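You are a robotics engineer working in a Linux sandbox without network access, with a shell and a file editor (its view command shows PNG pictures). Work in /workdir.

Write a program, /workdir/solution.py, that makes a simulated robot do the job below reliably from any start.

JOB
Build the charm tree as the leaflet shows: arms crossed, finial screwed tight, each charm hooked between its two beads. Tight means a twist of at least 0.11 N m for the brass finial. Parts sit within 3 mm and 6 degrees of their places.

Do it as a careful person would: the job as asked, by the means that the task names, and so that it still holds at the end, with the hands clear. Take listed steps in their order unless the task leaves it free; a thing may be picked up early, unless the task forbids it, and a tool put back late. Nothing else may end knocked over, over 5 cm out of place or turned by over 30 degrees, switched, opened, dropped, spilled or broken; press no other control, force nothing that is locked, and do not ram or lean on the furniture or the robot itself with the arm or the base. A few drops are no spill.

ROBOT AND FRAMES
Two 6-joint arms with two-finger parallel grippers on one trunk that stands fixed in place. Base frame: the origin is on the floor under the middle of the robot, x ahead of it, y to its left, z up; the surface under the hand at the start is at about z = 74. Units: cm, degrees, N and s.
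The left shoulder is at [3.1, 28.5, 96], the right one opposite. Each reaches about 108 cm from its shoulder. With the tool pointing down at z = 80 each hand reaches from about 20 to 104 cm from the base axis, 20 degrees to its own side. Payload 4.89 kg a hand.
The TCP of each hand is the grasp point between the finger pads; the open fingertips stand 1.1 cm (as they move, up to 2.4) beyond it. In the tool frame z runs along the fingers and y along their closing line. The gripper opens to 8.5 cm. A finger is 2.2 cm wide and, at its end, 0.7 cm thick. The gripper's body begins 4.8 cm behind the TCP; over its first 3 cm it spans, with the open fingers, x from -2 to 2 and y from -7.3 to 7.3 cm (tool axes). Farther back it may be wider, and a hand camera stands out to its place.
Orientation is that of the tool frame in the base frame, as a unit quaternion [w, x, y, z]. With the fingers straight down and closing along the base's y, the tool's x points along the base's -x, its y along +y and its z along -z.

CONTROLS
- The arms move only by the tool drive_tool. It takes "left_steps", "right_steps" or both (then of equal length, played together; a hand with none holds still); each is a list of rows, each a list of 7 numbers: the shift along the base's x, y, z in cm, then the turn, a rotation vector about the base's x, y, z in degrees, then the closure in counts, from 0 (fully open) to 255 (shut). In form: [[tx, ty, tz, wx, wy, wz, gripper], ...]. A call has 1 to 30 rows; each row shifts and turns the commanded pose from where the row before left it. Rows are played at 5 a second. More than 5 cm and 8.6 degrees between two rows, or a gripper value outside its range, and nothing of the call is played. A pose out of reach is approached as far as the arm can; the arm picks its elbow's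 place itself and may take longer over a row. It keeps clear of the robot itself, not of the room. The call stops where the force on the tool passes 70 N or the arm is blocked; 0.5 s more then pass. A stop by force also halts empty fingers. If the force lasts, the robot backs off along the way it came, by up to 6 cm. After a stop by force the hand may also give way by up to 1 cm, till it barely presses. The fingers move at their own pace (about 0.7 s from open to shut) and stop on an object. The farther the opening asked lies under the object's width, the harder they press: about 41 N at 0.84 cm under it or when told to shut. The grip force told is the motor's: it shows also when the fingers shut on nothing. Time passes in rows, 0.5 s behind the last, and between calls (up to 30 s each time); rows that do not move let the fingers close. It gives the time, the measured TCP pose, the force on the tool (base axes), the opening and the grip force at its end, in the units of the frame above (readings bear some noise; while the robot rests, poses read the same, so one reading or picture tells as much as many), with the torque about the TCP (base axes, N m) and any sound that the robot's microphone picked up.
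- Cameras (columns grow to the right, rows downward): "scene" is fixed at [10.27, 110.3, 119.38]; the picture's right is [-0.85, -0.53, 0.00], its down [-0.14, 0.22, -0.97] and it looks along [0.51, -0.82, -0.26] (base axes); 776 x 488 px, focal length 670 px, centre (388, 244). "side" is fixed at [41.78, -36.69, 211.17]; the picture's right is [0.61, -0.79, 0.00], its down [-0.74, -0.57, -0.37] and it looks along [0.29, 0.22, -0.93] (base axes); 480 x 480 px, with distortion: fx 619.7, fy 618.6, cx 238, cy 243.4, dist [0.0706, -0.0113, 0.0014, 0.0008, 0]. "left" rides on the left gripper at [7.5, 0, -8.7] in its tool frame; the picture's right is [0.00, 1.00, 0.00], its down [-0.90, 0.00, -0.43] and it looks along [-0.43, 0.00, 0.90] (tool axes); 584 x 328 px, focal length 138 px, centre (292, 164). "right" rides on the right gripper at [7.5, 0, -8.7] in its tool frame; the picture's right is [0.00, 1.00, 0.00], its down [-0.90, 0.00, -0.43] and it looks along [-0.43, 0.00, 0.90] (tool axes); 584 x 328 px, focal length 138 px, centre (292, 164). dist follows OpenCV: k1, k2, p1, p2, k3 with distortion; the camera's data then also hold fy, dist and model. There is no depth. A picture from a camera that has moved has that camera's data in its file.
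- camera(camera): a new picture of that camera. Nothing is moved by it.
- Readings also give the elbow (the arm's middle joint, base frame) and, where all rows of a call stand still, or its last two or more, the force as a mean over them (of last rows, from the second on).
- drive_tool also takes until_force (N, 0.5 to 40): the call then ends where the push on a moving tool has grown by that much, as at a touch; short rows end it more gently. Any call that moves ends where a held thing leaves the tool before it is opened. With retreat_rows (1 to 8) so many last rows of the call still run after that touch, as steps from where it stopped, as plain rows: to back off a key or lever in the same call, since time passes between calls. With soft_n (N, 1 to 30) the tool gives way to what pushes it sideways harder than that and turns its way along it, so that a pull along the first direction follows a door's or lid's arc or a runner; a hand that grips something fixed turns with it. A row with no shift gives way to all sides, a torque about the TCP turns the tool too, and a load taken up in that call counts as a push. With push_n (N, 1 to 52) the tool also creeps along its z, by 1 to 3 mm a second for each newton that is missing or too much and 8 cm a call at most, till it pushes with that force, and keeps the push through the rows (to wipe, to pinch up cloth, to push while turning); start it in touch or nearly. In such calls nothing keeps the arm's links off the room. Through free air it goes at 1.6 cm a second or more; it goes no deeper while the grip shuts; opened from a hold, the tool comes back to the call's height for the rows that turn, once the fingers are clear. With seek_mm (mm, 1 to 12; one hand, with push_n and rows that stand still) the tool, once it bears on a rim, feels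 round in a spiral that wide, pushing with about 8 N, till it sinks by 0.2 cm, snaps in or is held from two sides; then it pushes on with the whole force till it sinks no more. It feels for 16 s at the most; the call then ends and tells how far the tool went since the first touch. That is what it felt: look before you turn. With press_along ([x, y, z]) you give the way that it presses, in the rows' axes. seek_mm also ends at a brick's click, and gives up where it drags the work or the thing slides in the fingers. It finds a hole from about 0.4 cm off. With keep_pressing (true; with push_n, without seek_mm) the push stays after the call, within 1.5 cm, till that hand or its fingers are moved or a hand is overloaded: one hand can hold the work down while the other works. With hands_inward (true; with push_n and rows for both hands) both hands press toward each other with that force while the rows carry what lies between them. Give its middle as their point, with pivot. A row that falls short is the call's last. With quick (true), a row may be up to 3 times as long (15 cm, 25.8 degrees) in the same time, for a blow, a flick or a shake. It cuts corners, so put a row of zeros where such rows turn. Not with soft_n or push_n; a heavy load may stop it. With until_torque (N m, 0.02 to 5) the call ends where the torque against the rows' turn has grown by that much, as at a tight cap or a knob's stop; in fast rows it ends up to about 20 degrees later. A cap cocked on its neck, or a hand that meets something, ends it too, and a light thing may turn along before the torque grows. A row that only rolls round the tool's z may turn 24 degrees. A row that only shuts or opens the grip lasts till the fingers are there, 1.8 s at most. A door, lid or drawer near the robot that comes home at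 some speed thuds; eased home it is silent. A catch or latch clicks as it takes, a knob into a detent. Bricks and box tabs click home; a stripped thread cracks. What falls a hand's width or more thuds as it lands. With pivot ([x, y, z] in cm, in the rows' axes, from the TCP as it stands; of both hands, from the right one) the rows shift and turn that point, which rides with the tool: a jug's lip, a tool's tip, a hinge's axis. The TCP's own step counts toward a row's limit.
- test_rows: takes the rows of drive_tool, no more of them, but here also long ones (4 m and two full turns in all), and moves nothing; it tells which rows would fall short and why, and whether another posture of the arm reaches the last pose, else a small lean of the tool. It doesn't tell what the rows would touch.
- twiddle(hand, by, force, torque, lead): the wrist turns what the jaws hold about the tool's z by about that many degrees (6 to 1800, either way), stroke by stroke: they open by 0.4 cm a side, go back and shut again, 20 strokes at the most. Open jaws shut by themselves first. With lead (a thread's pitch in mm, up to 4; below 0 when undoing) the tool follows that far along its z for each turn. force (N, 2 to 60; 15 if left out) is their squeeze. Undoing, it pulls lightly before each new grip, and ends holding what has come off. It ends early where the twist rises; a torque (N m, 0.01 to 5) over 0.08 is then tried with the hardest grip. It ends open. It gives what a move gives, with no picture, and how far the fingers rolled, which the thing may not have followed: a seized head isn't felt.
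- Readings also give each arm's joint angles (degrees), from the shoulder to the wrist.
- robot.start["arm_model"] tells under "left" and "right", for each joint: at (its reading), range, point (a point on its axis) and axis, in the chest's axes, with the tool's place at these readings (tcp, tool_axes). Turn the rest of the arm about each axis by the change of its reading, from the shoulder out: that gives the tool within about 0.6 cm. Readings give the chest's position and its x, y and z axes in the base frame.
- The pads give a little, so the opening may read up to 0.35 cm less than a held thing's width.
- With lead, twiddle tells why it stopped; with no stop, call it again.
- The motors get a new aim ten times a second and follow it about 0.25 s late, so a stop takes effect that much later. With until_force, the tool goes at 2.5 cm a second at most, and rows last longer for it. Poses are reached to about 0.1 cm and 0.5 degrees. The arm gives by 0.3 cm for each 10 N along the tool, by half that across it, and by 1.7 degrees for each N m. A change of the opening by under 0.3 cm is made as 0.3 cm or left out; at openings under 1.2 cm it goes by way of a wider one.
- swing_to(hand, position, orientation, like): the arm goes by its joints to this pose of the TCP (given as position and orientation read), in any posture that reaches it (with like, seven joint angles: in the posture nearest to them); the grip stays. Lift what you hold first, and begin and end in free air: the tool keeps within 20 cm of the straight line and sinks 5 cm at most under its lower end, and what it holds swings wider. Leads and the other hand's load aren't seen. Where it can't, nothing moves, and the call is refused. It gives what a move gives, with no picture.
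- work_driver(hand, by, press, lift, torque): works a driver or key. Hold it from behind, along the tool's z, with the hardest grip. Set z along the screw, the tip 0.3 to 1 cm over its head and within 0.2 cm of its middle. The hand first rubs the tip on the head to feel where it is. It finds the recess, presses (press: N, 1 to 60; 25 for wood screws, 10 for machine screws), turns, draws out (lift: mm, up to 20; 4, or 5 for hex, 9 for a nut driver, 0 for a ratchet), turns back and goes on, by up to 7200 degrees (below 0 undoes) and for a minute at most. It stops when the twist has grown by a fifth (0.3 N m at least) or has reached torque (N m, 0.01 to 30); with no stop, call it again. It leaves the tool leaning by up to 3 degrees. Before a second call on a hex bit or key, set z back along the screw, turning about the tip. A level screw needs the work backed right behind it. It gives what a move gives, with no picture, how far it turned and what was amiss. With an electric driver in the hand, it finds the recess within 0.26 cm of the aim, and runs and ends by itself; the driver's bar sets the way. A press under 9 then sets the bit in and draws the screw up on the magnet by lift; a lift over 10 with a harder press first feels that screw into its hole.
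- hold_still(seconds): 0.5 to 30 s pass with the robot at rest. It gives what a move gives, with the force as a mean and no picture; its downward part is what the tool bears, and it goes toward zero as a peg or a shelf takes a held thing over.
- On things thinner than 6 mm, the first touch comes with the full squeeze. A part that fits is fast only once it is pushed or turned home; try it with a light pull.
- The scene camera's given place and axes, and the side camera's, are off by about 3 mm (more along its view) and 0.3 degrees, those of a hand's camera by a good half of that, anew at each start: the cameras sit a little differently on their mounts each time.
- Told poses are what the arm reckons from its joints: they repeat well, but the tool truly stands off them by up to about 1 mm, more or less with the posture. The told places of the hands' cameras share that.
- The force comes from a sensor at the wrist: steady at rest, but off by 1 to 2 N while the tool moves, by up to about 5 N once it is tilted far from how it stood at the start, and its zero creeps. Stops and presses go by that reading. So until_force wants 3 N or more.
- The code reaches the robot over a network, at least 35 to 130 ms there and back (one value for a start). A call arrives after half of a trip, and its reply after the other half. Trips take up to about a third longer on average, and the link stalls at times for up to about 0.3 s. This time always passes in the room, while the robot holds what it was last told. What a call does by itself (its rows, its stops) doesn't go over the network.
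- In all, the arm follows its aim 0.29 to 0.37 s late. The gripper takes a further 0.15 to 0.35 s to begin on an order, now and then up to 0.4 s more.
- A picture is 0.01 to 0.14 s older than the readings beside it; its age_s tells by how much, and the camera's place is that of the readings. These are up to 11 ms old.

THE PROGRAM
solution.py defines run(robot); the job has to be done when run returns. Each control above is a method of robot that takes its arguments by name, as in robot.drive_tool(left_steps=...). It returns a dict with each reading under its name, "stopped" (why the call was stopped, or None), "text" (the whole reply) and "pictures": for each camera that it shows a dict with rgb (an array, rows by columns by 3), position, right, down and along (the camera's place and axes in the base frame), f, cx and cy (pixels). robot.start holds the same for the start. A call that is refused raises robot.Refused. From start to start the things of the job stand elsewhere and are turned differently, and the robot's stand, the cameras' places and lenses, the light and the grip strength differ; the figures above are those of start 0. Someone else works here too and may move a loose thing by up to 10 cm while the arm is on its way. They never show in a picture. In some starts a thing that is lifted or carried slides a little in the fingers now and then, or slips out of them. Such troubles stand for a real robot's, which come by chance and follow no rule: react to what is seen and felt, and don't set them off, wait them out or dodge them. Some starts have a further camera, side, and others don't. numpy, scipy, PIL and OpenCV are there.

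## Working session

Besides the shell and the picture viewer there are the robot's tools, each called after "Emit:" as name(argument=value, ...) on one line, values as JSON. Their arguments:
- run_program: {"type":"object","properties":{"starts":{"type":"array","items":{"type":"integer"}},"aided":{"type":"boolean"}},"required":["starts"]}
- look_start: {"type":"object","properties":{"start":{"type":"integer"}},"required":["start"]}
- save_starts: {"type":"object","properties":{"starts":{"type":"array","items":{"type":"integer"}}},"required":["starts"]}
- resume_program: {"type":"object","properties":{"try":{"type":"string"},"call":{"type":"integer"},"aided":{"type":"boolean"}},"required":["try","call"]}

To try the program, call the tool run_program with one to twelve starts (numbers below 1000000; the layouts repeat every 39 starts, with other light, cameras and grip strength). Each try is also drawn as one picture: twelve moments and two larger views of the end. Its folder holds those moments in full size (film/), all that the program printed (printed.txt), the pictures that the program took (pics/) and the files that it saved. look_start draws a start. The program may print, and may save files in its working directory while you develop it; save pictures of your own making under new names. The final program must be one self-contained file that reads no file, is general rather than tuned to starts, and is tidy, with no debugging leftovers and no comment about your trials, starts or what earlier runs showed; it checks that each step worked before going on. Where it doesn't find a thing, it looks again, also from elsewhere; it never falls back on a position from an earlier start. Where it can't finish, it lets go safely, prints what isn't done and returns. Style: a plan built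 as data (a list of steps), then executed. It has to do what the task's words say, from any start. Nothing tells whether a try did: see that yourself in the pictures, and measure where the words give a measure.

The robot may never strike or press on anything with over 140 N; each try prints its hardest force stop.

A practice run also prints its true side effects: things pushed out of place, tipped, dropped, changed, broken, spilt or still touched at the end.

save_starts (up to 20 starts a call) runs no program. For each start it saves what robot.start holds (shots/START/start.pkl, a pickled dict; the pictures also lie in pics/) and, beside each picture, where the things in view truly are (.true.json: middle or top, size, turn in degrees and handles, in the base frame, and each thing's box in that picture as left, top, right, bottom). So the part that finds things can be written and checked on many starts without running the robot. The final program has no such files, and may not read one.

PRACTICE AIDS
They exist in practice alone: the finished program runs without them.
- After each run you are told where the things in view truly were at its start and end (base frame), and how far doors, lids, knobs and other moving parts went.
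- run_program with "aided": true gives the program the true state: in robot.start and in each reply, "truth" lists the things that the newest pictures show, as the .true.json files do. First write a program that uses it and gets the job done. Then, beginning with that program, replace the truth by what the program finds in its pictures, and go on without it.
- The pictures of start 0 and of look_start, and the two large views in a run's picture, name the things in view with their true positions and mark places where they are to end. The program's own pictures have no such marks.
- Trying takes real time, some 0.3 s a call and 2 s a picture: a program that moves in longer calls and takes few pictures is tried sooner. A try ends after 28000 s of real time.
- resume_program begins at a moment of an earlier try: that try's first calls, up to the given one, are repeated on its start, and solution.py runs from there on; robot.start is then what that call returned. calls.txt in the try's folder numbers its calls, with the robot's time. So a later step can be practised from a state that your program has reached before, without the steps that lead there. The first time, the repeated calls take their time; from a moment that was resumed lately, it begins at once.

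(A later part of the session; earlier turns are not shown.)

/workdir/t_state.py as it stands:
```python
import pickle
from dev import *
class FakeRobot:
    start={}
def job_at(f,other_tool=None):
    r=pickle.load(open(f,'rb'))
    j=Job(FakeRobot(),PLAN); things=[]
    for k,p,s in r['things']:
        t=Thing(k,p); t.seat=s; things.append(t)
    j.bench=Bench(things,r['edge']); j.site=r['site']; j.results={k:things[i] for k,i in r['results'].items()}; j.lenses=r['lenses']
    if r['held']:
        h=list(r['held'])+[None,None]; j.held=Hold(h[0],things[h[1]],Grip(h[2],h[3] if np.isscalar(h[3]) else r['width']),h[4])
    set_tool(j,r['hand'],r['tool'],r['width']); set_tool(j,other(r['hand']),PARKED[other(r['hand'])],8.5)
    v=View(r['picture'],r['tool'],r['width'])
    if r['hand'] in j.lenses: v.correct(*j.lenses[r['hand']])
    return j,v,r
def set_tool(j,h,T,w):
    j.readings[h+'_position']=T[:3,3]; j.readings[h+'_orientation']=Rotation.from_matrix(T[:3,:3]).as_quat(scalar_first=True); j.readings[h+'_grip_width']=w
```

Emit:
run_program(starts=[4056,4057,4059,4060,4061,4063,4064,4067,4068,4071,4072,4073])

```text
start 4056: the program ran to its end; ended at 882 s after 315 calls; force stops 0; side effects: none; picture: runs/027_start4056/film.png
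truly, at the start (base frame, cm): round black foot middle [82.2, -1.1, 75.8], turned -90.0 degrees; red mast middle [87.4, 13.2, 85.8], turned -62.0 degrees; beaded arm middle [69.3, 27.1, 74.7], turned -95.0 degrees; beaded arm middle [84.3, 32.3, 74.7], turned -104.0 degrees; red spacer middle [78.8, 12.2, 76.0], turned 34.0 degrees; yellow pouch charm middle [78.1, -14.2, 79.9], turned -83.0 degrees; yellow pouch charm middle [72.1, -23.0, 79.9], turned -83.0 degrees; red ball charm middle [64.2, -15.9, 79.9], turned -83.0 degrees; red ball charm middle [85.1, -13.4, 79.9], turned -83.0 degrees; green pouch charm middle [79.1, -22.1, 79.9], turned -83.0 degrees; green pouch charm middle [71.2, -15.0, 79.9], turned -83.0 degrees; blue ball charm middle [65.2, -23.8, 79.9], turned -83.0 degrees; blue ball charm middle [86.0, -21.3, 79.9], turned -83.0 degrees; brass finial middle [103.8, 29.1, 75.7], turned -91.0 degrees; charm block middle [75.1, -18.6, 75.5], turned -83.0 degrees; mast block middle [87.4, 13.2, 75.3], turned -62.0 degrees
truly, at the end (base frame, cm): round black foot middle [72.5, 3.0, 75.8], turned -45.0 degrees; red mast middle [72.5, 3.0, 86.8], turned -44.0 degrees; beaded arm middle [72.5, 3.0, 90.8], turned -44.0 degrees; beaded arm middle [72.5, 3.0, 96.2], turned -134.0 degrees; red spacer middle [72.5, 3.0, 93.5], turned 94.0 degrees; yellow pouch charm middle [76.4, -1.0, 85.9], turned 46.0 degrees; yellow pouch charm middle [68.4, 7.0, 85.9], turned 46.0 degrees; red ball charm middle [64.5, 10.8, 85.9], turned 46.0 degrees; red ball charm middle [80.6, -4.8, 85.9], turned 46.0 degrees; green pouch charm middle [76.5, 6.9, 91.3], turned -44.0 degrees; green pouch charm middle [68.8, -1.1, 91.3], turned -44.0 degrees; blue ball charm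 middle [80.2, 10.9, 91.3], turned -44.0 degrees; blue ball charm middle [64.7, -5.1, 91.3], turned -44.0 degrees; brass finial middle [72.5, 3.0, 98.6], turned 147.0 degrees
The charm tree is built.

start 4057: the program ran to its end; ended at 894 s after 316 calls; force stops 0; side effects: none; picture: runs/027_start4057/film.png
truly, at the start (base frame, cm): round black foot middle [88.4, -7.7, 75.8], turned 42.0 degrees; red mast middle [107.4, 11.3, 85.8], turned -97.0 degrees; beaded arm middle [69.7, 17.1, 74.7], turned -83.0 degrees; beaded arm middle [84.0, 19.5, 74.7], turned -99.0 degrees; red spacer middle [93.5, 13.0, 76.0], turned -145.0 degrees; yellow pouch charm middle [89.0, -26.4, 79.9], turned -100.0 degrees; yellow pouch charm middle [80.8, -33.2, 79.9], turned -100.0 degrees; red ball charm middle [75.2, -24.1, 79.9], turned -100.0 degrees; red ball charm middle [95.9, -27.6, 79.9], turned -100.0 degrees; green pouch charm middle [87.7, -34.3, 79.9], turned -100.0 degrees; green pouch charm middle [82.1, -25.3, 79.9], turned -100.0 degrees; blue ball charm middle [73.9, -32.0, 79.9], turned -100.0 degrees; blue ball charm middle [94.6, -35.5, 79.9], turned -100.0 degrees; brass finial middle [96.2, 19.1, 75.7], turned 74.0 degrees; charm block middle [84.9, -29.8, 75.5], turned -100.0 degrees
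truly, at the end (base frame, cm): round black foot middle [73.0, -7.5, 75.8], turned -45.0 degrees; red mast middle [73.0, -7.5, 86.8], turned -135.0 degrees; beaded arm middle [73.0, -7.5, 96.2], turned -136.0 degrees; beaded arm middle [73.0, -7.5, 90.8], turned -45.0 degrees; red spacer middle [73.0, -7.5, 93.5], turned -162.0 degrees; yellow pouch charm middle [77.1, -11.4, 85.9], turned 45.0 degrees; yellow pouch charm middle [69.1, -3.3, 85.9], turned 45.0 degrees; red ball charm middle [65.1, 0.4, 85.9], turned 45.0 degrees; red ball charm middle [80.7, -15.5, 85.9], turned 45.0 degrees; green pouch charm middle [77.1, -3.7, 91.3], turned -45.0 degrees; green pouch charm middle [69.1, -11.5, 91.3], turned -46.0 degrees; blue ball charm middle [65.1, -15.4, 91.3], turned -45.0 degrees; blue ball charm middle [81.1, 0.3, 91.3], turned -46.0 degrees; brass finial middle [73.0, -7.5, 98.6], turned 3.0 degrees
The charm tree is built.

start 4059: the program ran to its end; ended at 834 s after 311 calls; force stops 0; side effects: none; picture: runs/027_start4059/film.png
truly, at the start (base frame, cm): round black foot middle [81.6, -0.8, 75.8], turned -124.0 degrees; red mast middle [104.3, 12.6, 85.8], turned -81.0 degrees; beaded arm middle [82.3, 29.6, 74.7], turned -83.0 degrees; beaded arm middle [72.7, 31.2, 74.7], turned -92.0 degrees; red spacer middle [102.1, 22.6, 76.0], turned 174.0 degrees; yellow pouch charm middle [83.7, -17.4, 79.9], turned -94.0 degrees; yellow pouch charm middle [76.2, -24.9, 79.9], turned -94.0 degrees; red ball charm middle [69.8, -16.4, 79.9], turned -94.0 degrees; red ball charm middle [90.7, -17.8, 79.9], turned -94.0 degrees; green pouch charm middle [83.2, -25.4, 79.9], turned -94.0 degrees; green pouch charm middle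 [76.7, -16.9, 79.9], turned -94.0 degrees; blue ball charm middle [69.2, -24.4, 79.9], turned -94.0 degrees; blue ball charm middle [90.2, -25.8, 79.9], turned -94.0 degrees; brass finial middle [93.5, 28.6, 75.7], turned -95.0 degrees; charm block middle [80.0, -21.1, 75.5], turned -94.0 degrees
truly, at the end (base frame, cm): round black foot middle [75.4, -0.1, 75.8], turned -135.0 degrees; red mast middle [75.4, -0.1, 86.8], turned -136.0 degrees; beaded arm middle [75.4, -0.1, 90.8], turned -46.0 degrees; beaded arm middle [75.4, -0.1, 96.2], turned -136.0 degrees; red spacer middle [75.4, -0.1, 93.5], turned 97.0 degrees; yellow pouch charm middle [79.3, -4.2, 85.9], turned 44.0 degrees; yellow pouch charm middle [71.4, 3.9, 85.9], turned 44.0 degrees; red ball charm middle [67.7, 8.0, 85.9], turned 44.0 degrees; red ball charm middle [83.1, -8.2, 85.9], turned 45.0 degrees; green pouch charm middle [79.5, 3.6, 91.3], turned -46.0 degrees; green pouch charm middle [71.3, -3.8, 91.3], turned -46.0 degrees; blue ball charm middle [67.3, -7.9, 91.3], turned -46.0 degrees; blue ball charm middle [83.6, 7.5, 91.3], turned -46.0 degrees; brass finial middle [75.4, -0.1, 98.6], turned -147.0 degrees
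The charm tree is built.

start 4060: the program ran to its end; ended at 981 s after 349 calls; force stops 0; side effects: none; picture: runs/027_start4060/film.png
truly, at the start (base frame, cm): round black foot middle [79.6, 2.1, 75.8], turned -162.0 degrees; red mast middle [107.7, 14.3, 85.8], turned -87.0 degrees; beaded arm middle [69.8, 28.7, 74.7], turned -85.0 degrees; beaded arm middle [77.8, 31.2, 74.7], turned -103.0 degrees; red spacer middle [100.7, 24.3, 76.0], turned -157.0 degrees; yellow pouch charm middle [88.0, -20.2, 79.9], turned -96.0 degrees; yellow pouch charm middle [80.1, -27.3, 79.9], turned -96.0 degrees; red ball charm middle [74.1, -18.6, 79.9], turned -96.0 degrees; red ball charm middle [94.9, -20.9, 79.9], turned -96.0 degrees; green pouch charm middle [87.1, -28.1, 79.9], turned -96.0 degrees; green pouch charm middle [81.0, -19.4, 79.9], turned -96.0 degrees; blue ball charm middle [73.2, -26.6, 79.9], turned -96.0 degrees; blue ball charm middle [94.1, -28.9, 79.9], turned -96.0 degrees; brass finial middle [86.5, 33.9, 75.7], turned -97.0 degrees; charm block middle [84.1, -23.8, 75.5], turned -96.0 degrees
truly, at the end (base frame, cm): round black foot middle [73.0, -2.9, 75.8], turned -135.0 degrees; red mast middle [73.0, -2.9, 86.8], turned -136.0 degrees; beaded arm middle [73.0, -2.9, 90.8], turned -46.0 degrees; beaded arm middle [73.0, -2.8, 96.2], turned -136.0 degrees; red spacer middle [73.0, -2.8, 93.5], turned -174.0 degrees; yellow pouch charm middle [76.9, -7.0, 85.9], turned 43.0 degrees; yellow pouch charm middle [69.1, 1.4, 85.9], turned 42.0 degrees; red ball charm middle [65.3, 5.2, 85.9], turned 44.0 degrees; red ball charm middle [80.9, -11.1, 85.9], turned 44.0 degrees; green pouch charm middle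 [77.1, 0.9, 91.3], turned -45.0 degrees; green pouch charm middle [68.8, -6.7, 91.3], turned -46.0 degrees; blue ball charm middle [64.9, -10.9, 91.3], turned -46.0 degrees; blue ball charm middle [81.1, 4.9, 91.3], turned -46.0 degrees; brass finial middle [73.0, -2.9, 98.6], turned -154.0 degrees
upper arm: the arm is not where it should be
The charm tree is built.

start 4061: the program ran to its end; ended at 852 s after 311 calls; force stops 0; side effects: none; picture: runs/027_start4061/film.png
truly, at the start (base frame, cm): round black foot middle [65.3, 1.4, 75.8], turned 32.0 degrees; red mast middle [86.5, 10.8, 85.8], turned -113.0 degrees; beaded arm middle [68.2, 26.4, 74.7], turned 87.0 degrees; beaded arm middle [79.0, 32.1, 74.7], turned -91.0 degrees; red spacer middle [62.2, 14.7, 76.0], turned 114.0 degrees; yellow pouch charm middle [78.2, -17.1, 79.9], turned -69.0 degrees; yellow pouch charm middle [74.5, -27.1, 79.9], turned -69.0 degrees; red ball charm middle [65.1, -22.2, 79.9], turned -69.0 degrees; red ball charm middle [84.7, -14.6, 79.9], turned -69.0 degrees; green pouch charm middle [81.0, -24.6, 79.9], turned -69.0 degrees; green pouch charm middle [71.6, -19.6, 79.9], turned -69.0 degrees; blue ball charm middle [68.0, -29.6, 79.9], turned -69.0 degrees; blue ball charm middle [87.6, -22.1, 79.9], turned -69.0 degrees; brass finial middle [104.0, 24.2, 75.7], turned -58.0 degrees; charm block middle [76.3, -22.1, 75.5], turned -69.0 degrees; leaflet middle [107.5, -20.5, 87.3], turned -106.0 degrees
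truly, at the end (base frame, cm): round black foot middle [69.4, 1.5, 75.8], turned 0.0 degrees; red mast middle [69.5, 1.5, 86.8], turned -90.0 degrees; beaded arm middle [69.5, 1.5, 90.8], turned 90.0 degrees; beaded arm middle [69.5, 1.5, 96.2], turned 179.0 degrees; red spacer middle [69.5, 1.6, 93.5], turned 126.0 degrees; yellow pouch charm middle [69.7, 7.2, 85.9], turned 0.0 degrees; yellow pouch charm middle [69.5, -4.0, 85.9], turned 0.0 degrees; red ball charm middle [69.4, -9.8, 85.9], turned 0.0 degrees; red ball charm middle [69.7, 12.7, 85.9], turned 0.0 degrees; green pouch charm middle [75.1, 1.3, 91.3], turned -91.0 degrees; green pouch charm middle [63.8, 1.5, 91.3], turned -90.0 degrees; blue ball charm middle [58.2, 1.6, 91.3], turned -92.0 degrees; blue ball charm middle [80.7, 1.3, 91.3], turned -91.0 degrees; brass finial middle [69.5, 1.5, 98.6], turned -174.0 degrees
The charm tree is built.

start 4063: the program ran to its end; ended at 823 s after 309 calls; force stops 0; side effects: none; picture: runs/027_start4063/film.png
truly, at the start (base frame, cm): round black foot middle [85.8, 9.9, 75.8], turned 108.0 degrees; red mast middle [88.0, 27.1, 85.8], turned -97.0 degrees; beaded arm middle [66.2, 35.1, 74.7], turned -104.0 degrees; beaded arm middle [76.4, 41.2, 74.7], turned -92.0 degrees; red spacer middle [82.3, 50.2, 76.0], turned -139.0 degrees; yellow pouch charm middle [84.7, -10.9, 79.9], turned -100.0 degrees; yellow pouch charm middle [76.4, -17.6, 79.9], turned -100.0 degrees; red ball charm middle [70.9, -8.5, 79.9], turned -100.0 degrees; red ball charm middle [91.6, -12.1, 79.9], turned -100.0 degrees; green pouch charm middle [83.3, -18.8, 79.9], turned -100.0 degrees; green pouch charm middle [77.8, -9.7, 79.9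], turned -100.0 degrees; blue ball charm middle [69.5, -16.3, 79.9], turned -100.0 degrees; blue ball charm middle [90.2, -20.0, 79.9], turned -100.0 degrees; brass finial middle [82.3, 38.6, 75.7], turned -83.0 degrees; mast block middle [88.0, 27.1, 75.3], turned -97.0 degrees; charm block middle [80.5, -14.2, 75.5], turned -100.0 degrees
truly, at the end (base frame, cm): round black foot middle [70.9, 7.4, 75.8], turned 135.0 degrees; red mast middle [70.9, 7.4, 86.8], turned -134.0 degrees; beaded arm middle [70.9, 7.4, 96.2], turned -134.0 degrees; beaded arm middle [70.9, 7.4, 90.8], turned -44.0 degrees; red spacer middle [70.9, 7.4, 93.5], turned -168.0 degrees; yellow pouch charm middle [75.0, 3.5, 85.9], turned 46.0 degrees; yellow pouch charm middle [67.0, 11.4, 85.9], turned 45.0 degrees; red ball charm middle [63.1, 15.4, 85.9], turned 46.0 degrees; red ball charm middle [79.0, -0.4, 85.9], turned 46.0 degrees; green pouch charm middle [74.9, 11.3, 91.3], turned -44.0 degrees; green pouch charm middle [67.1, 3.3, 91.3], turned -44.0 degrees; blue ball charm middle [63.0, -0.5, 91.3], turned -44.0 degrees; blue ball charm middle [78.8, 15.3, 91.3], turned -44.0 degrees; brass finial middle [70.9, 7.4, 98.6], turned -143.0 degrees
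The charm tree is built.

start 4064: the program ran to its end; ended at 863 s after 314 calls; force stops 0; side effects: none; picture: runs/027_start4064/film.png
truly, at the start (base frame, cm): round black foot middle [70.4, 4.9, 75.8], turned -75.0 degrees; red mast middle [98.7, 19.5, 85.8], turned -106.0 degrees; beaded arm middle [68.3, 32.4, 74.7], turned -97.0 degrees; beaded arm middle [84.3, 24.2, 74.7], turned -81.0 degrees; red spacer middle [92.0, 45.1, 76.0], turned 16.0 degrees; yellow pouch charm middle [84.1, -10.0, 79.9], turned -94.0 degrees; yellow pouch charm middle [76.5, -17.5, 79.9], turned -94.0 degrees; red ball charm middle [70.1, -9.0, 79.9], turned -94.0 degrees; red ball charm middle [91.0, -10.5, 79.9], turned -94.0 degrees; green pouch charm middle [83.5, -18.0, 79.9], turned -94.0 degrees; green pouch charm middle [77.1, -9.5, 79.9], turned -94.0 degrees; blue ball charm middle [69.5, -16.9, 79.9], turned -94.0 degrees; blue ball charm middle [90.4, -18.5, 79.9], turned -94.0 degrees; brass finial middle [100.7, 31.3, 75.7], turned 80.0 degrees; mast block middle [98.7, 19.5, 75.3], turned -106.0 degrees
truly, at the end (base frame, cm): round black foot middle [69.4, 6.0, 75.8], turned -45.0 degrees; red mast middle [69.4, 6.0, 86.8], turned -135.0 degrees; beaded arm middle [69.4, 6.0, 96.2], turned -134.0 degrees; beaded arm middle [69.4, 6.0, 90.8], turned -45.0 degrees; red spacer middle [69.4, 6.0, 93.5], turned -13.0 degrees; yellow pouch charm middle [73.3, 1.9, 85.9], turned 46.0 degrees; yellow pouch charm middle [65.5, 9.9, 85.9], turned 45.0 degrees; red ball charm middle [61.5, 14.0, 85.9], turned 46.0 degrees; red ball charm middle [77.4, -1.8, 85.9], turned 46.0 degrees; green pouch charm middle [65.5, 1.9, 91.3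], turned -44.0 degrees; green pouch charm middle [73.4, 9.9, 91.3], turned -45.0 degrees; blue ball charm middle [61.6, -2.2, 91.3], turned -45.0 degrees; blue ball charm middle [77.3, 13.9, 91.3], turned -44.0 degrees; brass finial middle [69.4, 6.0, 98.6], turned -67.0 degrees
The charm tree is built.

start 4067: the program ran to its end; ended at 939 s after 351 calls; force stops 0; side effects: none; picture: runs/027_start4067/film.png
truly, at the start (base frame, cm): round black foot middle [77.8, -3.7, 75.8], turned -5.0 degrees; red mast middle [97.3, 14.3, 85.8], turned -107.0 degrees; beaded arm middle [67.6, 28.0, 74.7], turned -98.0 degrees; beaded arm middle [73.9, 27.2, 74.7], turned -89.0 degrees; red spacer middle [79.4, 32.7, 76.0], turned -8.0 degrees; yellow pouch charm middle [81.2, -25.6, 79.9], turned -99.0 degrees; yellow pouch charm middle [73.0, -32.4, 79.9], turned -99.0 degrees; red ball charm middle [67.4, -23.5, 79.9], turned -99.0 degrees; red ball charm middle [88.1, -26.7, 79.9], turned -99.0 degrees; green pouch charm middle [80.0, -33.5, 79.9], turned -99.0 degrees; green pouch charm middle [74.3, -24.5, 79.9], turned -99.0 degrees; blue ball charm middle [66.1, -31.4, 79.9], turned -99.0 degrees; blue ball charm middle [86.9, -34.6, 79.9], turned -99.0 degrees; brass finial middle [96.4, 31.9, 75.7], turned -103.0 degrees; charm block middle [77.1, -29.0, 75.5], turned -99.0 degrees
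truly, at the end (base frame, cm): round black foot middle [76.0, -0.1, 75.8], turned -45.0 degrees; red mast middle [76.0, -0.1, 86.8], turned -135.0 degrees; beaded arm middle [76.0, -0.1, 96.2], turned -136.0 degrees; beaded arm middle [76.0, 0.0, 90.8], turned -45.0 degrees; red spacer middle [76.0, 0.0, 93.5], turned -51.0 degrees; yellow pouch charm middle [80.0, -4.1, 85.9], turned 45.0 degrees; yellow pouch charm middle [72.1, 3.9, 85.9], turned 45.0 degrees; red ball charm middle [68.3, 7.9, 85.9], turned 45.0 degrees; red ball charm middle [84.0, -8.1, 85.9], turned 45.0 degrees; green pouch charm middle [79.9, 3.7, 91.3], turned -45.0 degrees; green pouch charm middle [72.0, -4.1, 91.3], turned -46.0 degrees; blue ball charm middle [68.0, -8.0, 91.3], turned -46.0 degrees; blue ball charm middle [84.0, 7.5, 91.3], turned -46.0 degrees; brass finial middle [76.0, -0.1, 98.6], turned 179.0 degrees
spacer: the spacer has slipped out
The charm tree is built.

start 4068: the program ran to its end; ended at 1094 s after 404 calls; force stops 0; side effects: none; picture: runs/027_start4068/film.png
truly, at the start (base frame, cm): round black foot middle [76.1, 4.1, 75.8], turned 81.0 degrees; red mast middle [95.4, 16.2, 85.8], turned -80.0 degrees; beaded arm middle [67.2, 30.8, 74.7], turned -88.0 degrees; beaded arm middle [76.1, 28.8, 74.7], turned -85.0 degrees; red spacer middle [83.0, 18.1, 76.0], turned -170.0 degrees; yellow pouch charm middle [83.0, -9.6, 79.9], turned -86.0 degrees; yellow pouch charm middle [76.6, -18.1, 79.9], turned -86.0 degrees; red ball charm middle [69.1, -10.6, 79.9], turned -86.0 degrees; red ball charm middle [90.0, -9.2, 79.9], turned -86.0 degrees; green pouch charm middle [83.6, -17.6, 79.9], turned -86.0 degrees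; green pouch charm middle [76.0, -10.1, 79.9], turned -86.0 degrees; blue ball charm middle [69.6, -18.6, 79.9], turned -86.0 degrees; blue ball charm middle [90.6, -17.1, 79.9], turned -86.0 degrees; brass finial middle [82.1, 29.0, 75.7], turned -102.0 degrees; charm block middle [79.8, -13.9, 75.5], turned -86.0 degrees
truly, at the end (base frame, cm): round black foot middle [69.4, 4.5, 75.8], turned 135.0 degrees; red mast middle [69.4, 4.5, 86.8], turned -135.0 degrees; beaded arm middle [69.5, 4.5, 96.2], turned -135.0 degrees; beaded arm middle [69.5, 4.5, 90.8], turned -45.0 degrees; red spacer middle [69.4, 4.5, 93.5], turned 176.0 degrees; yellow pouch charm middle [73.6, 0.6, 85.9], turned 45.0 degrees; yellow pouch charm middle [65.6, 8.6, 85.9], turned 45.0 degrees; red ball charm middle [61.6, 12.5, 85.9], turned 45.0 degrees; red ball charm middle [77.3, -3.5, 85.9], turned 45.0 degrees; green pouch charm middle [65.5, 0.5, 91.3], turned -45.0 degrees; green pouch charm middle [73.5, 8.3, 91.3], turned -45.0 degrees; blue ball charm middle [61.6, -3.5, 91.3], turned -45.0 degrees; blue ball charm middle [77.4, 12.2, 91.3], turned -45.0 degrees; brass finial middle [69.4, 4.5, 98.6], turned 18.0 degrees
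finial: the finial has slipped out
finial: the finial has slipped out
The charm tree is built.

start 4071: the program ran to its end; ended at 942 s after 365 calls; force stops 0; side effects: none; picture: runs/027_start4071/film.png
truly, at the start (base frame, cm): round black foot middle [73.9, 2.2, 75.8], turned 80.0 degrees; red mast middle [88.9, 15.2, 85.8], turned -78.0 degrees; beaded arm middle [68.9, 29.1, 74.7], turned -86.0 degrees; beaded arm middle [79.3, 28.2, 74.7], turned -101.0 degrees; red spacer middle [93.4, 0.9, 76.0], turned 36.0 degrees; yellow pouch charm middle [80.1, -18.8, 79.9], turned -64.0 degrees; yellow pouch charm middle [77.4, -29.1, 79.9], turned -64.0 degrees; red ball charm middle [67.6, -25.0, 79.9], turned -64.0 degrees; red ball charm middle [86.4, -15.7, 79.9], turned -64.0 degrees; green pouch charm middle [83.7, -26.0, 79.9], turned -64.0 degrees; green pouch charm middle [73.8, -21.9, 79.9], turned -64.0 degrees; blue ball charm middle [71.1, -32.2, 79.9], turned -64.0 degrees; blue ball charm middle [89.9, -22.9, 79.9], turned -64.0 degrees; brass finial middle [89.9, 28.7, 75.7], turned -156.0 degrees; charm block middle [78.8, -23.9, 75.5], turned -64.0 degrees; mast block middle [88.9, 15.2, 75.3], turned -78.0 degrees
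truly, at the end (base frame, cm): round black foot middle [72.4, -3.0, 75.8], turned 90.0 degrees; red mast middle [72.4, -3.1, 86.8], turned -90.0 degrees; beaded arm middle [72.4, -3.0, 90.8], turned -90.0 degrees; beaded arm middle [72.4, -3.1, 96.2], turned 179.0 degrees; red spacer middle [72.4, -3.1, 93.5], turned -13.0 degrees; yellow pouch charm middle [72.3, 2.6, 85.9], turned -1.0 degrees; yellow pouch charm middle [72.3, -8.7, 85.9], turned -1.0 degrees; red ball charm middle [72.2, -14.3, 85.9], turned 0.0 degrees; red ball charm middle [72.7, 8.2, 85.9], turned 0.0 degrees; green pouch charm middle [78.0, -3.3, 91.3], turned -91.0 degrees; green pouch charm middle [66.8, -2.8, 91.3], turned -91.0 degrees; blue ball charm middle [61.2, -2.9, 91.3], turned -91.0 degrees; blue ball charm middle [83.5, -3.1, 91.3], turned -91.0 degrees; brass finial middle [72.4, -3.1, 98.6], turned -36.0 degrees
finial: the finial has slipped out
The charm tree is built.

start 4072: the program ran to its end; ended at 815 s after 312 calls; force stops 0; side effects: none; picture: runs/027_start4072/film.png
truly, at the start (base frame, cm): round black foot middle [69.8, -1.1, 75.8], turned 99.0 degrees; red mast middle [85.5, 18.6, 85.8], turned -82.0 degrees; beaded arm middle [65.2, 26.1, 74.7], turned -97.0 degrees; beaded arm middle [74.7, 28.1, 74.7], turned -84.0 degrees; red spacer middle [93.2, 38.7, 76.0], turned -175.0 degrees; yellow pouch charm middle [79.6, -19.0, 79.9], turned -87.0 degrees; yellow pouch charm middle [73.1, -27.4, 79.9], turned -87.0 degrees; red ball charm middle [65.6, -19.9, 79.9], turned -87.0 degrees; red ball charm middle [86.6, -18.6, 79.9], turned -87.0 degrees; green pouch charm middle [80.0, -27.0, 79.9], turned -87.0 degrees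; green pouch charm middle [72.6, -19.5, 79.9], turned -87.0 degrees; blue ball charm middle [66.1, -27.9, 79.9], turned -87.0 degrees; blue ball charm middle [87.0, -26.6, 79.9], turned -87.0 degrees; brass finial middle [81.3, 31.0, 75.7], turned -35.0 degrees; charm block middle [76.3, -23.2, 75.5], turned -87.0 degrees; mast block middle [85.5, 18.6, 75.3], turned -82.0 degrees
truly, at the end (base frame, cm): round black foot middle [73.9, 0.1, 75.8], turned 135.0 degrees; red mast middle [74.0, 0.1, 86.8], turned -136.0 degrees; beaded arm middle [74.0, 0.1, 96.2], turned -137.0 degrees; beaded arm middle [73.9, 0.1, 90.8], turned -46.0 degrees; red spacer middle [73.9, 0.1, 93.5], turned 155.0 degrees; yellow pouch charm middle [77.9, -4.0, 85.9], turned 43.0 degrees; yellow pouch charm middle [70.1, 4.2, 85.9], turned 44.0 degrees; red ball charm middle [66.4, 8.2, 85.9], turned 44.0 degrees; red ball charm middle [81.6, -8.1, 85.9], turned 43.0 degrees; green pouch charm middle [78.1, 3.8, 91.3], turned -46.0 degrees; green pouch charm middle [70.0, -3.9, 91.3], turned -46.0 degrees; blue ball charm middle [65.9, -7.8, 91.3], turned -47.0 degrees; blue ball charm middle [82.0, 7.8, 91.3], turned -46.0 degrees; brass finial middle [74.0, 0.1, 98.6], turned -102.0 degrees
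The charm tree is built.

start 4073: the program ran to its end; ended at 576 s after 263 calls; force stops 0; side effects: none; picture: runs/027_start4073/film.png
truly, at the start (base frame, cm): round black foot middle [74.2, -1.5, 75.8], turned 145.0 degrees; red mast middle [100.2, 24.8, 85.8], turned -71.0 degrees; beaded arm middle [68.3, 26.1, 74.7], turned -95.0 degrees; beaded arm middle [76.8, 24.7, 74.7], turned -98.0 degrees; red spacer middle [88.3, 29.4, 76.0], turned 50.0 degrees; yellow pouch charm middle [81.6, -19.7, 79.9], turned -97.0 degrees; yellow pouch charm middle [73.7, -26.9, 79.9], turned -97.0 degrees; red ball charm middle [67.7, -18.1, 79.9], turned -97.0 degrees; red ball charm middle [88.5, -20.5, 79.9], turned -97.0 degrees; green pouch charm middle [80.7, -27.7, 79.9], turned -97.0 degrees; green pouch charm middle [74.6, -18.9, 79.9], turned -97.0 degrees; blue ball charm middle [66.8, -26.1, 79.9], turned -97.0 degrees; blue ball charm middle [87.6, -28.5, 79.9], turned -97.0 degrees; brass finial middle [86.9, 21.7, 75.7], turned -74.0 degrees; charm block middle [77.6, -23.3, 75.5], turned -97.0 degrees; mast block middle [100.2, 24.8, 75.3], turned -71.0 degrees
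truly, at the end (base frame, cm): round black foot middle [75.4, 0.1, 75.8], turned 135.0 degrees; red mast middle [75.4, 0.0, 86.8], turned -135.0 degrees; beaded arm middle [75.4, 0.1, 90.8], turned -45.0 degrees; beaded arm middle [75.4, 0.1, 96.2], turned -135.0 degrees; red spacer middle [75.4, 0.0, 93.5], turned 21.0 degrees; yellow pouch charm middle [81.6, -19.7, 79.9], turned -97.0 degrees; yellow pouch charm middle [73.7, -26.9, 79.9], turned -97.0 degrees; red ball charm middle [67.7, -18.1, 79.9], turned -97.0 degrees; red ball charm middle [88.5, -20.5, 79.9], turned -97.0 degrees; green pouch charm middle [80.7, -27.7, 79.9], turned -97.0 degrees; green pouch charm middle [74.6, -18.9, 79.9], turned -97.0 degrees; blue ball charm middle [66.8, -26.1, 79.9], turned -97.0 degrees; blue ball charm middle [87.6, -28.5, 79.9], turned -97.0 degrees; brass finial middle [94.9, 25.6, 75.5], turned -175.0 degrees
finial: the finial has slipped out
finial: no finial is seen that can be brought to its place
finial: no finial is seen that can be brought to its place
finial: no finial is seen that can be brought to its place
finial: no finial is seen that can be brought to its place
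finial: no finial is seen that can be brought to its place
Not done: finial, finial tight, first yellow charm, second yellow charm, first red charm, second red charm, first green charm, second green charm, first blue charm, second blue charm, inspection
```

```bash
cd /workdir; ls runs/027_start4073/pics | wc -l; ls runs/027_start4073/pics | grep png | tail -62 | tr '\n' ' '; sed -n 105,175p runs/027_start4073/calls.txt | tr '\n' ';'; cat t_replay.py t_why.py; cat tools.py
```

```text
198
125_left.png 127_left.png 129_left.png 138_left.png 141_left.png 145_left.png 147_left.png 149_left.png 158_right.png 160_right.png 165_left.png 167_left.png 169_left.png 171_left.png 174_left.png 176_left.png 179_left.png 184_right.png 186_right.png 190_left.png 192_left.png 194_left.png 196_left.png 199_left.png 201_left.png 204_left.png 209_right.png 211_right.png 214_left.png 216_left.png 218_left.png 221_left.png 223_left.png 225_left.png 229_left.png 233_right.png 235_right.png 239_left.png 241_left.png 243_left.png 245_left.png 247_left.png 249_left.png 253_left.png 257_right.png 259_right.png 262_left.png 265_left.png 267_left.png 269_left.png 271_left.png 273_left.png 277_left.png 281_right.png 283_right.png 286_left.png 288_left.png 291_left.png 293_left.png 295_left.png 297_left.png 300_left.png 105 209.9 s camera;106 214.4 s drive_tool;107 214.5 s camera;108 216.6 s drive_tool;109 217.4 s drive_tool;110 218.7 s drive_tool;111 225.4 s drive_tool;112 227.3 s drive_tool;113 230.7 s drive_tool;114 230.8 s camera;115 234.5 s drive_tool;116 239.0 s drive_tool;117 239.0 s camera;118 240.2 s drive_tool;119 243.2 s drive_tool;120 243.3 s camera;121 245.4 s drive_tool;122 245.5 s camera;123 247.6 s drive_tool;124 247.7 s camera;125 249.8 s drive_tool;126 251.1 s drive_tool;127 253.1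 s drive_tool;128 256.4 s drive_tool;129 258.7 s drive_tool;130 262.5 s drive_tool;131 265.3 s drive_tool;132 265.4 s camera;133 267.7 s drive_tool;134 267.8 s camera;135 272.2 s drive_tool;136 274.5 s drive_tool;137 276.6 s drive_tool;138 276.7 s camera;139 279.0 s drive_tool;140 279.1 s camera;141 281.5 s drive_tool;142 281.5 s camera;143 283.9 s drive_tool;144 283.9 s camera;145 294.2 s drive_tool;146 294.2 s camera;147 297.6 s drive_tool;148 297.7 s camera;149 304.5 s drive_tool;150 307.5 s drive_tool;151 307.6 s camera;152 311.2 s drive_tool;153 316.2 s drive_tool;154 319.1 s drive_tool;155 319.1 s camera;156 321.5 s drive_tool;157 321.6 s camera;158 326.0 s drive_tool;159 328.4 s drive_tool;160 328.4 s camera;161 330.8 s drive_tool;162 330.9 s camera;163 333.2 s drive_tool;164 333.3 s camera;165 335.6 s drive_tool;166 335.7 s camera;167 346.0 s drive_tool;168 346.0 s camera;169 349.4 s drive_tool;170 349.4 s camera;171 356.2 s drive_tool;172 359.2 s drive_tool;173 359.3 s camera;174 363.0 s drive_tool;175 367.9 s drive_tool;from t_state import *
from t_find import load_views
import glob,sys
MID={'foot':1.8,'mast':11.15,'arm':.7,'spacer':2,'finial':1.7,'mast block':1.3,'charm block':1.5}
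def terr(thing,truth,pose=None):
    ts=[t for t in truth if KINDS.get(t['name'])==thing.kind]
    if not ts: return np.full(3,np.nan)
    mid=place(thing.pose if pose is None else pose,(0,0,MID.get(thing.kind,-4.52)))
    t=min(ts,key=lambda t:norm(mid-t['centre'])); return mid-t['centre']
def replay(folder,out,verbose=False):
    lenses=load_views(folder)[1]; last=None; hover=np.zeros(3)
    for f in sorted(glob.glob(folder+'/v[0-9]*.pkl'))[6:]:
        j,v,r=job_at(f); v=View(r['picture'],r['tool'],r['width']).correct(*lenses[r['hand']]); j.lenses=lenses
        R=r['tool'][:3,:3]; flat=lambda e:np.r_[(e*(1,1,0))@R[:,1], np.cross(R[:,1],(0,0,1))@e, e[2]]
        tag=r['tag'].split('-')[0]
        if tag=='take' and not j.held:
            p=place(r['tool'],(0,0,7.5)); t=min([t for t in j.bench.things if t.seat is None and 'block' not in t.kind],key=lambda t:(norm(t.balls()[:,:3]-p,axis=1)).min())
            if norm(terr(t,r['truth']))>1: continue
            try: j.locate_loose(t,v) if hasattr(j,'locate_loose') else j.locate([t],v,(0.4,0.4,0,0,0,2 if t.kind=='arm' else 0))
            except Setback as e: print(f,e)
            out.setdefault('hover '+t.kind.split()[-1],[]).append((flat(terr(t,r['truth'])),f))
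        elif tag=='take':
            t=j.held.thing; e0=terr(t,r['truth']); true=shift(*-e0)@t.pose
            last=j.seen_in_hand(v,inv(r['tool'])@true); ref=inv(r['tool'])@true
            out.setdefault('grip '+t.kind.split()[-1],[]).append((step_between(shift(z=-1.4)@ref,shift(z=-1.4)@last)[[0,2,4]],f))
        elif tag in('build_in','set_down') and j.held and last is not None:
            t=j.held.thing; now=j.seen_in_hand(v,last)
            P=now@inv(last)@ref
            out.setdefault('slide '+t.kind.split()[-1],[]).append((np.r_[(terr(t,r['truth'],r['tool']@P)@R)[[0,2]],step_between(last,now)[4]],f))
            if tag=='build_in':
                step=next(s for s in PLAN if s.name not in j.results and s.kind)
                part=j.results[step.on]; focus=(j.frame(step.on)@step.seat@step.way[1])[:3,3]
                try: j.locate_tree(step.on,v,focus)
                except Setback as e: print(f,e)
                e=terr(part,r['truth'])
                if part.kind=='mast':
                    e=e+(place(part.pose,(0,0,22))-place(part.pose,(0,0,11.15)))*(1,1,0)
                out.setdefault('tree '+part.kind,[]).append((flat(e),f))
if __name__=='__main__':
    np.set_printoptions(precision=2,suppress=True,linewidth=200)
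    out={}
    for folder in sys.argv[1:]: replay(folder,out)
    for k in sorted(out):
        a=np.array([x for x,f in out[k]]); ok=np.isfinite(a).all(1); a=a[ok]; fs=[f for (x,f),o in zip(out[k],ok) if o]
        w=np.argmax(abs(a[:,:2]).max(1))
        print('%-13s n%3d'%(k,len(a)),'mean',a.mean(0),'sd',a.std(0),'worst',a[w],fs[w][5:])
import sys
from t_state import *
np.set_printoptions(precision=1,suppress=True,linewidth=200)
j,v,r=job_at(sys.argv[1]); kind=sys.argv[2]
thing=max(j.bench.loose(kind),key=lambda t:lean(t.pose))
print(thing.middle(),lean(thing.pose),thing.pose[:3,:3],'site',j.site[:3,3])
G=[*thing.model.grips,*thing.rescues()]
def n(b): return sum(b.taking(h,thing,g)<np.inf for h in HANDS for g in G)
print('grips',len(G),'ok',n(j.bench),'bare',n(Bench([thing],j.bench.edge)))
for t in j.bench.things:
    if t is not thing and apart(t.balls(),thing.balls())<10:
        print(' without',t.kind,t.middle(),'%.1f'%apart(t.balls(),thing.balls()),n(Bench([x for x in j.bench.things if x is not t],j.bench.edge)))
print('resting',len(j.bench.resting_places(thing,j.site)))
import pickle, json, numpy as np, cv2
from PIL import Image
def load(s):
    return pickle.load(open(f'/workdir/shots/{s}/start.pkl','rb'))
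def truth(s):
    out=[]
    import glob
    for f in sorted(glob.glob(f'/workdir/shots/{s}/pics/*.true.json')):
        for t in json.load(open(f))['things']:
            if not any(t['name']==o['name'] and t.get('centre')==o.get('centre') for o in out): out.append(t)
    return out
def crop(img,box,k,name,interp=Image.LANCZOS):
    im=Image.fromarray(img).crop(box)
    im=im.resize((int(im.width*k),int(im.height*k)),interp)
    im.save('/workdir/v/'+name)
def pk(run,name):
    import glob
    d=glob.glob(f'/workdir/runs/{run:03d}_*')[0]
    r=pickle.load(open(f'{d}/{name}.pkl','rb'))
    return list(r['pictures'].values())[0], r
def sheet(ims,cols,name,k=1):
    ims=[Image.fromarray(i) if isinstance(i,np.ndarray) else i for i in ims]
    ims=[i.resize((int(i.width*k),int(i.height*k)),Image.LANCZOS) for i in ims]
    w=max(i.width for i in ims);h=max(i.height for i in ims)
    W=Image.new('RGB',(w*cols,h*((len(ims)+cols-1)//cols)))
    for i,im in enumerate(ims): W.paste(im,((i%cols)*w,(i//cols)*h))
    W.save('/workdir/v/'+name)
def proj(pic,P):
    d=np.asarray(P,float)-pic['position']
    z=d@pic['along']; x=d@pic['right']/z; y=d@pic['down']/z
    if 'dist' in pic:
        k1,k2,p1,p2,k3=pic['dist']; r=x*x+y*y; k=1+k1*r+k2*r*r+k3*r**3
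        x,y=x*k+2*p1*x*y+p2*(r+2*x*x), y*k+p1*(r+2*y*y)+2*p2*x*y
    return np.stack([pic['cx']+pic['f']*x-.5,pic['cy']+pic.get('fy',pic['f'])*y-.5],-1)
def plane(pic,o,u,v,ur,vr,k=60,grid=1.0):
    a=np.arange(ur[0],ur[1],1/k); b=np.arange(vr[1],vr[0],-1/k)
    P=np.array(o,float)+a[None,:,None]*np.array(u,float)+b[:,None,None]*np.array(v,float)
    m=proj(pic,P).astype(np.float32)
    im=cv2.remap(pic['rgb'],m[...,0],m[...,1],cv2.INTER_CUBIC)
    im=np.clip(im*1.3,0,255).astype(np.uint8)
    for t in np.arange(np.ceil(ur[0]/grid)*grid,ur[1],grid):
        c=int((t-ur[0])*k); im[::4,c]=(0,255,255); cv2.putText(im,f'{t:g}',(c+2,12),0,.4,(0,255,255))
    for t in np.arange(np.ceil(vr[0]/grid)*grid+grid,vr[1],grid):
        r=min(int((vr[1]-t)*k),len(im)-1); im[r,::4]=(0,255,255); cv2.putText(im,f'{t:g}',(2,r-2),0,.4,(0,255,255))
    return im
def uv(a): return np.array([np.cos(np.radians(a)),np.sin(np.radians(a)),0])
```

View /workdir/runs/027_start4073/film.png

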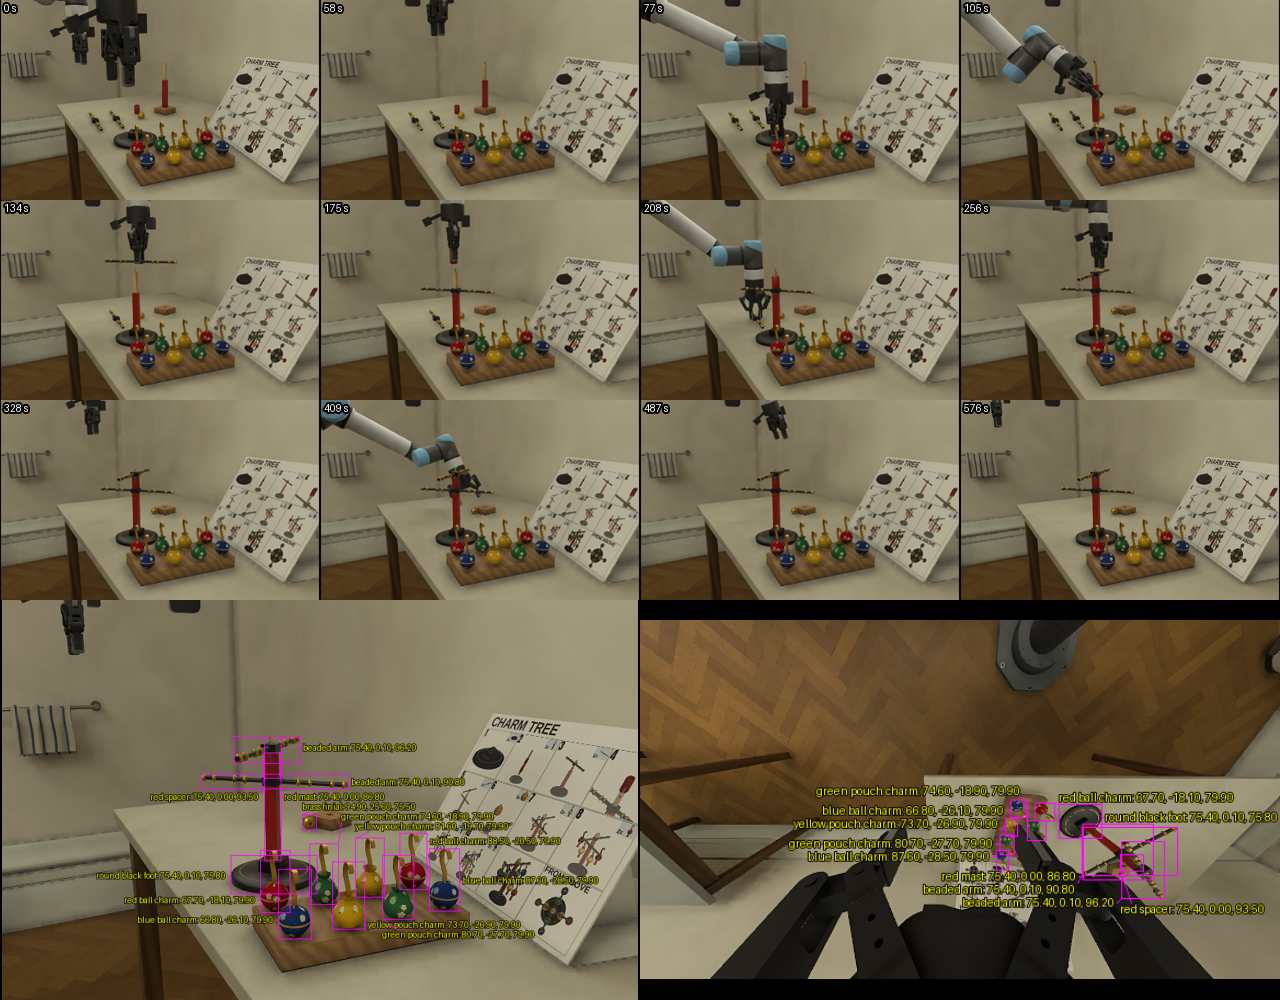

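```bash
cd /workdir && cat src/f_find.py
```

```text
# ---------------------------------------------------------------------------------------------------
# Finding things on the table
# ---------------------------------------------------------------------------------------------------

CELL = 0.5
ON_TABLE = (1.0, 1.0, 0, 0, 0, 6)
AS_A_TREE = (0.4, 0.4, 0, 0.15, 0.15, 1.0)
LEAST_MATCH = {'foot': 0.35, 'mast': 0.3, 'arm': 0.22, 'spacer': 0.22, 'finial': 0.25, 'mast block': 0.4,
               'charm block': 0.4, 'yellow charm': 0.2, 'red charm': 0.13, 'green charm': 0.13, 'blue charm': 0.05}
SPINS = {'mast': [turn(z=yaw) for yaw in range(0, 90, 15)],
         'arm': [shift(z=0.7) @ turn(x=roll) @ shift(z=-0.7) for roll in range(0, 180, 20)]}


def evidence(views, clear, colour, points):
    """How much the views in which points are in the clear agree that they have a colour."""
    total, weight = 0, 0.4
    for view, mask in zip(views, clear):
        pixels, depths = view.project(points)
        seen = sample(mask, pixels) * (depths > 1)
        total, weight = total + seen * sample(view.likeness(colour), pixels), weight + seen
    return total / weight


def unexplained(view, things, colour):
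    """A mask of where something else of a colour could be seen, beside the things already known."""
    shapes, shown = view.draw(things)
    taken = np.array([not shape.flat or shape.colour == colour for shape in shapes] + [False])
    return 1 - cv2.dilate(np.float32(taken[shown]), np.ones((3, 3)))


def table_span(views):
    """The x at which the table begins, and the y of its two ends."""
    xs, ys = np.arange(40, 100, CELL), np.arange(-90, 90, CELL)
    top = evidence(views, [unexplained(view, [], 'table') for view in views], 'table', table_grid(xs, ys))
    across = np.percentile(top[:, abs(ys) < 40], 70, axis=1)
    near = np.argmax(np.cumsum(across.max() / 2 - across))
    along = np.percentile(top[near + 2:near + 30], 60, axis=0)
    return xs[near] + CELL / 2, ys[along > along.max() / 2][[0, -1]]


def guesses(kind, rest, views, bench, count=4):
    """The likeliest poses of a thing in one way of resting, by the colours at its marks."""
    marks = MODELS[kind].marks
    xs, ys = np.arange(bench.edge, bench.edge + 62, CELL), np.arange(bench.ends[0] + 3, bench.ends[1] - 3, CELL)
    clear = {colour: [unexplained(view, bench.things, colour) for view in views] for colour in dict(marks)}
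    maps, scores = {}, []
    for yaw in rest.yaws:
        score = 0
        for colour, point in marks:
            x, y, z = np.round(place(turn(z=yaw) @ rest.pose, point) / CELL).astype(int)
            if (colour, z) not in maps:
                grid = table_grid(xs, ys, TABLE + z * CELL)
                maps[colour, z] = np.pad(evidence(views, clear[colour], colour, grid), 30)
            score = score + maps[colour, z][30 + x:, 30 + y:][:len(xs), :len(ys)]
        scores.append(cv2.GaussianBlur(score / len(marks), (0, 0), 0.8))
    best, found = np.max(scores, axis=0), []
    while len(found) < count and best.max() > max(0.15, 0.5 * np.max(scores)):
        i, k = np.unravel_index(best.argmax(), best.shape)
        yaw = rest.yaws[np.argmax([score[i, k] for score in scores])]
        found.append(shift(xs[i], ys[k], TABLE) @ turn(z=yaw) @ rest.pose)
        best[max(i - 5, 0):i + 6, max(k - 5, 0):k + 6] = 0
    return found


def suspects(kind, rests, views, bench):
    """What may be a thing of a kind that the bench does not know yet, as (match, thing), the likeliest first."""
    found = []
    for rest in rests:
        for pose in guesses(kind, rest, views, bench):
            thing = Thing(kind, pose)
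            fit([thing], views, bench.things, ON_TABLE, shift(*thing.middle()), reaches=(4, 2))
            found.append((match([thing], views, bench.things) or 0, thing))
    return sorted(found, key=lambda option: -option[0])


def find(kind, views, bench):
    """A thing of a kind, standing in its usual way, that the bench does not know yet; or None."""
    found = suspects(kind, MODELS[kind].rests[:1], views, bench)
    return next((thing for agreement, thing in found if agreement > LEAST_MATCH[kind]), None)


def agrees(thing, views, things):
    """Whether the views leave it open that a thing is where it is thought to be."""
    agreement = match([thing], views, things)
    return agreement is None or agreement > LEAST_MATCH[thing.kind]


def still_built(tree, views, bench):
    """Those parts of the tree that the views show, wherever it stands now.

    Of the stacked parts, only those above the highest one that is seen can have come off.
    """
    def stand(frame):
        for thing in tree:
            thing.pose = frame @ thing.seat
        return match(tree, views, []) or 0

    foot, frame = find('foot', views, bench), tree[0].pose @ inv(tree[0].seat)
    if foot and len(tree) > 1 and gap(foot.pose, frame) > 0.8:
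        frame = shift(*foot.pose[:3, 3]) @ turn(z=heading(frame))
        stand(frame @ turn(z=max(range(-45, 46, 3), key=lambda yaw: stand(frame @ turn(z=yaw)) - abs(yaw) / 1000)))
    fit(tree, views, tree, AS_A_TREE)
    charms = [thing for thing in tree if thing.kind.endswith('charm')]
    stack = sorted(set(tree) - set(charms), key=lambda thing: thing.seat[2, 3])
    while stack and not agrees(stack[-1], views, tree):
        stack.pop()
    return stack + [thing for thing in charms if agrees(thing, views, tree)]


def skin(model):
    """For each colour of a model, points just under its surface."""
    points = {}
    for solid in model.solids:
        inward = solid.points.mean(0) - solid.points
        inward *= np.minimum(0.25 / norm(inward, axis=1, keepdims=True), 1)
        points.setdefault(solid.colour, []).extend(solid.points + inward)
    return {colour: np.random.default_rng(0).permutation(found)[:24] for colour, found in points.items()}


def likely_poses(thing, views, things, count=6):
    """Poses, any way up and near its present place, in which a thing's colours lie on those in the views.

    A crowd of random poses climbs toward agreement by ever smaller steps, and is thinned on the way.
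    """
    marks, middle = skin(thing.model), thing.model.middle
    clear = {colour: [unexplained(view, things, colour) for view in views] for colour in marks}

    def scores(places, turns):
        total = 0
        for colour, points in marks.items():
            points = places[:, None] + (points - middle) @ turns.as_matrix().transpose(0, 2, 1)
            total += np.sqrt(0.05 + (evidence(views, clear[colour], colour, points) * (points[..., 2] > TABLE)).mean(1))
        return total

    random, crowd = np.random.default_rng(0), 3000
    places = thing.middle() + random.normal(0, 1.0, (crowd, 3))
    turns, best = Rotation.random(crowd, random), np.zeros(crowd)
    turning = 1.2 / max(norm(points - middle, axis=1).max() for points in marks.values())
    for size in np.geomspace(1.0, 0.08, 90):
        tried = places + random.normal(0, 0.5 * size, places.shape)
        turned = turns * Rotation.from_rotvec(random.normal(0, size, places.shape) * (turning, turning, 0.8))
        score = scores(tried, turned)
        better = score > best
        places[better], turns[better], best[better] = tried[better], turned[better], score[better]
        order = np.argsort(-best)[:max(len(best) * 19 // 20, 200)]
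        places, turns, best = places[order], turns[order], best[order]
    poses = []
    for where, rotation in zip(places, turns.as_matrix()):
        pose = shift(*where)
        pose[:3, :3] = rotation
        if len(poses) < count and all(thing.unlikeness(pose @ shift(*-middle), known) > 0.5 for known in poses):
            poses.append(pose @ shift(*-middle))
    return poses


def find_any_way_up(thing, views, things):
    """Give a thing the pose that agrees best with close views of it; gives how well that is.

    A long part's turn about its own axis shows little, so several such turns are tried at the end.
    """
    def best_of(poses):
        tried = []
        for thing.pose in poses:
            fit([thing], views, others, (0.5, 0.5, 0.5, 8, 8, 8), shift(*thing.middle()), reaches=(4, 3, 2, 1.5))
            tried.append((match([thing], views, others) or 0, thing.pose))
        agreement, thing.pose = max(tried, key=lambda option: option[0])
        return agreement

    others = [each for each in things if each is not thing]
    best_of([thing.pose] + likely_poses(thing, views, others))
    return best_of([thing.pose @ spin for spin in SPINS.get(thing.kind, [np.eye(4)])])


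def square_up(foot, views):
    """Turn the foot's pose so that its socket's rim and hole lie where the shading changes."""
    def contrast(pose):
        total = 0
        for view, yaw, (half, across) in product(views, range(0, 360, 90), ((2.0, 0.35), (0.73, 0.3))):
            pairs = [[(half + side * across, y, 3.6) for y in np.linspace(-0.8, 0.8, 9) * half] for side in (-1, 1)]
            inner, outer = sample(view.rgb, view.project(place(pose @ turn(z=yaw), pairs))[0])[..., 1]
            total += np.sqrt(abs(inner - outer) + 0.01).sum()
        return total

    foot.pose = max((foot.pose @ turn(z=yaw) for yaw in range(-44, 46, 2)), key=contrast)


def hook_showing(charms, views, things):
    """How well the hooks of some charms lie on what looks like gold."""
    total = 0
    for view in views:
        shapes, shown = view.draw(view.near(charms, things))
        hooks = np.array([shape.thing in charms and shape.colour == 'gold' for shape in shapes] + [False])
        total += (view.likeness('gold')[hooks[shown]] - 0.3).sum()
    return total


def face_hooks(charms, yaws, views, things):
    """Give standing charms the one heading, of those offered, in which their hooks show best."""
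    def face(yaw):
        for charm in charms:
            charm.pose = shift(*charm.pose[:3, 3]) @ turn(z=yaw)
        return hook_showing(charms, views, things)

    face(max(yaws, key=face))


def take_stock(views, bench):
    """Find, in views of the whole table, every thing that the bench does not know yet."""
    new = []
    for kind in bench.missing():
        thing = find(kind, views, bench)
        if thing:
            bench.things.append(thing)
            new.append(thing)
    for mast, block in product(bench.loose('mast'), bench.all('mast block')):
        if gap(mast.pose, block.pose) < 2:
            mast.pose = shift(*mast.pose[:3, 3]) @ turn(z=heading(block.pose))
    charms = [thing for thing in new if thing.kind.endswith('charm')]
    if charms:
        yaws = [heading(block.pose) + yaw for block in bench.all('charm block') for yaw in range(0, 360, 90)]
        face_hooks(charms, yaws or range(0, 360, 15), views, bench.things)
    for thing in new:
        fit([thing], views, bench.things, (0.5, 0.5, 0, 0, 0, 0.5), reaches=(2, 1.5))
        if thing.kind == 'foot':
            square_up(thing, views)
```

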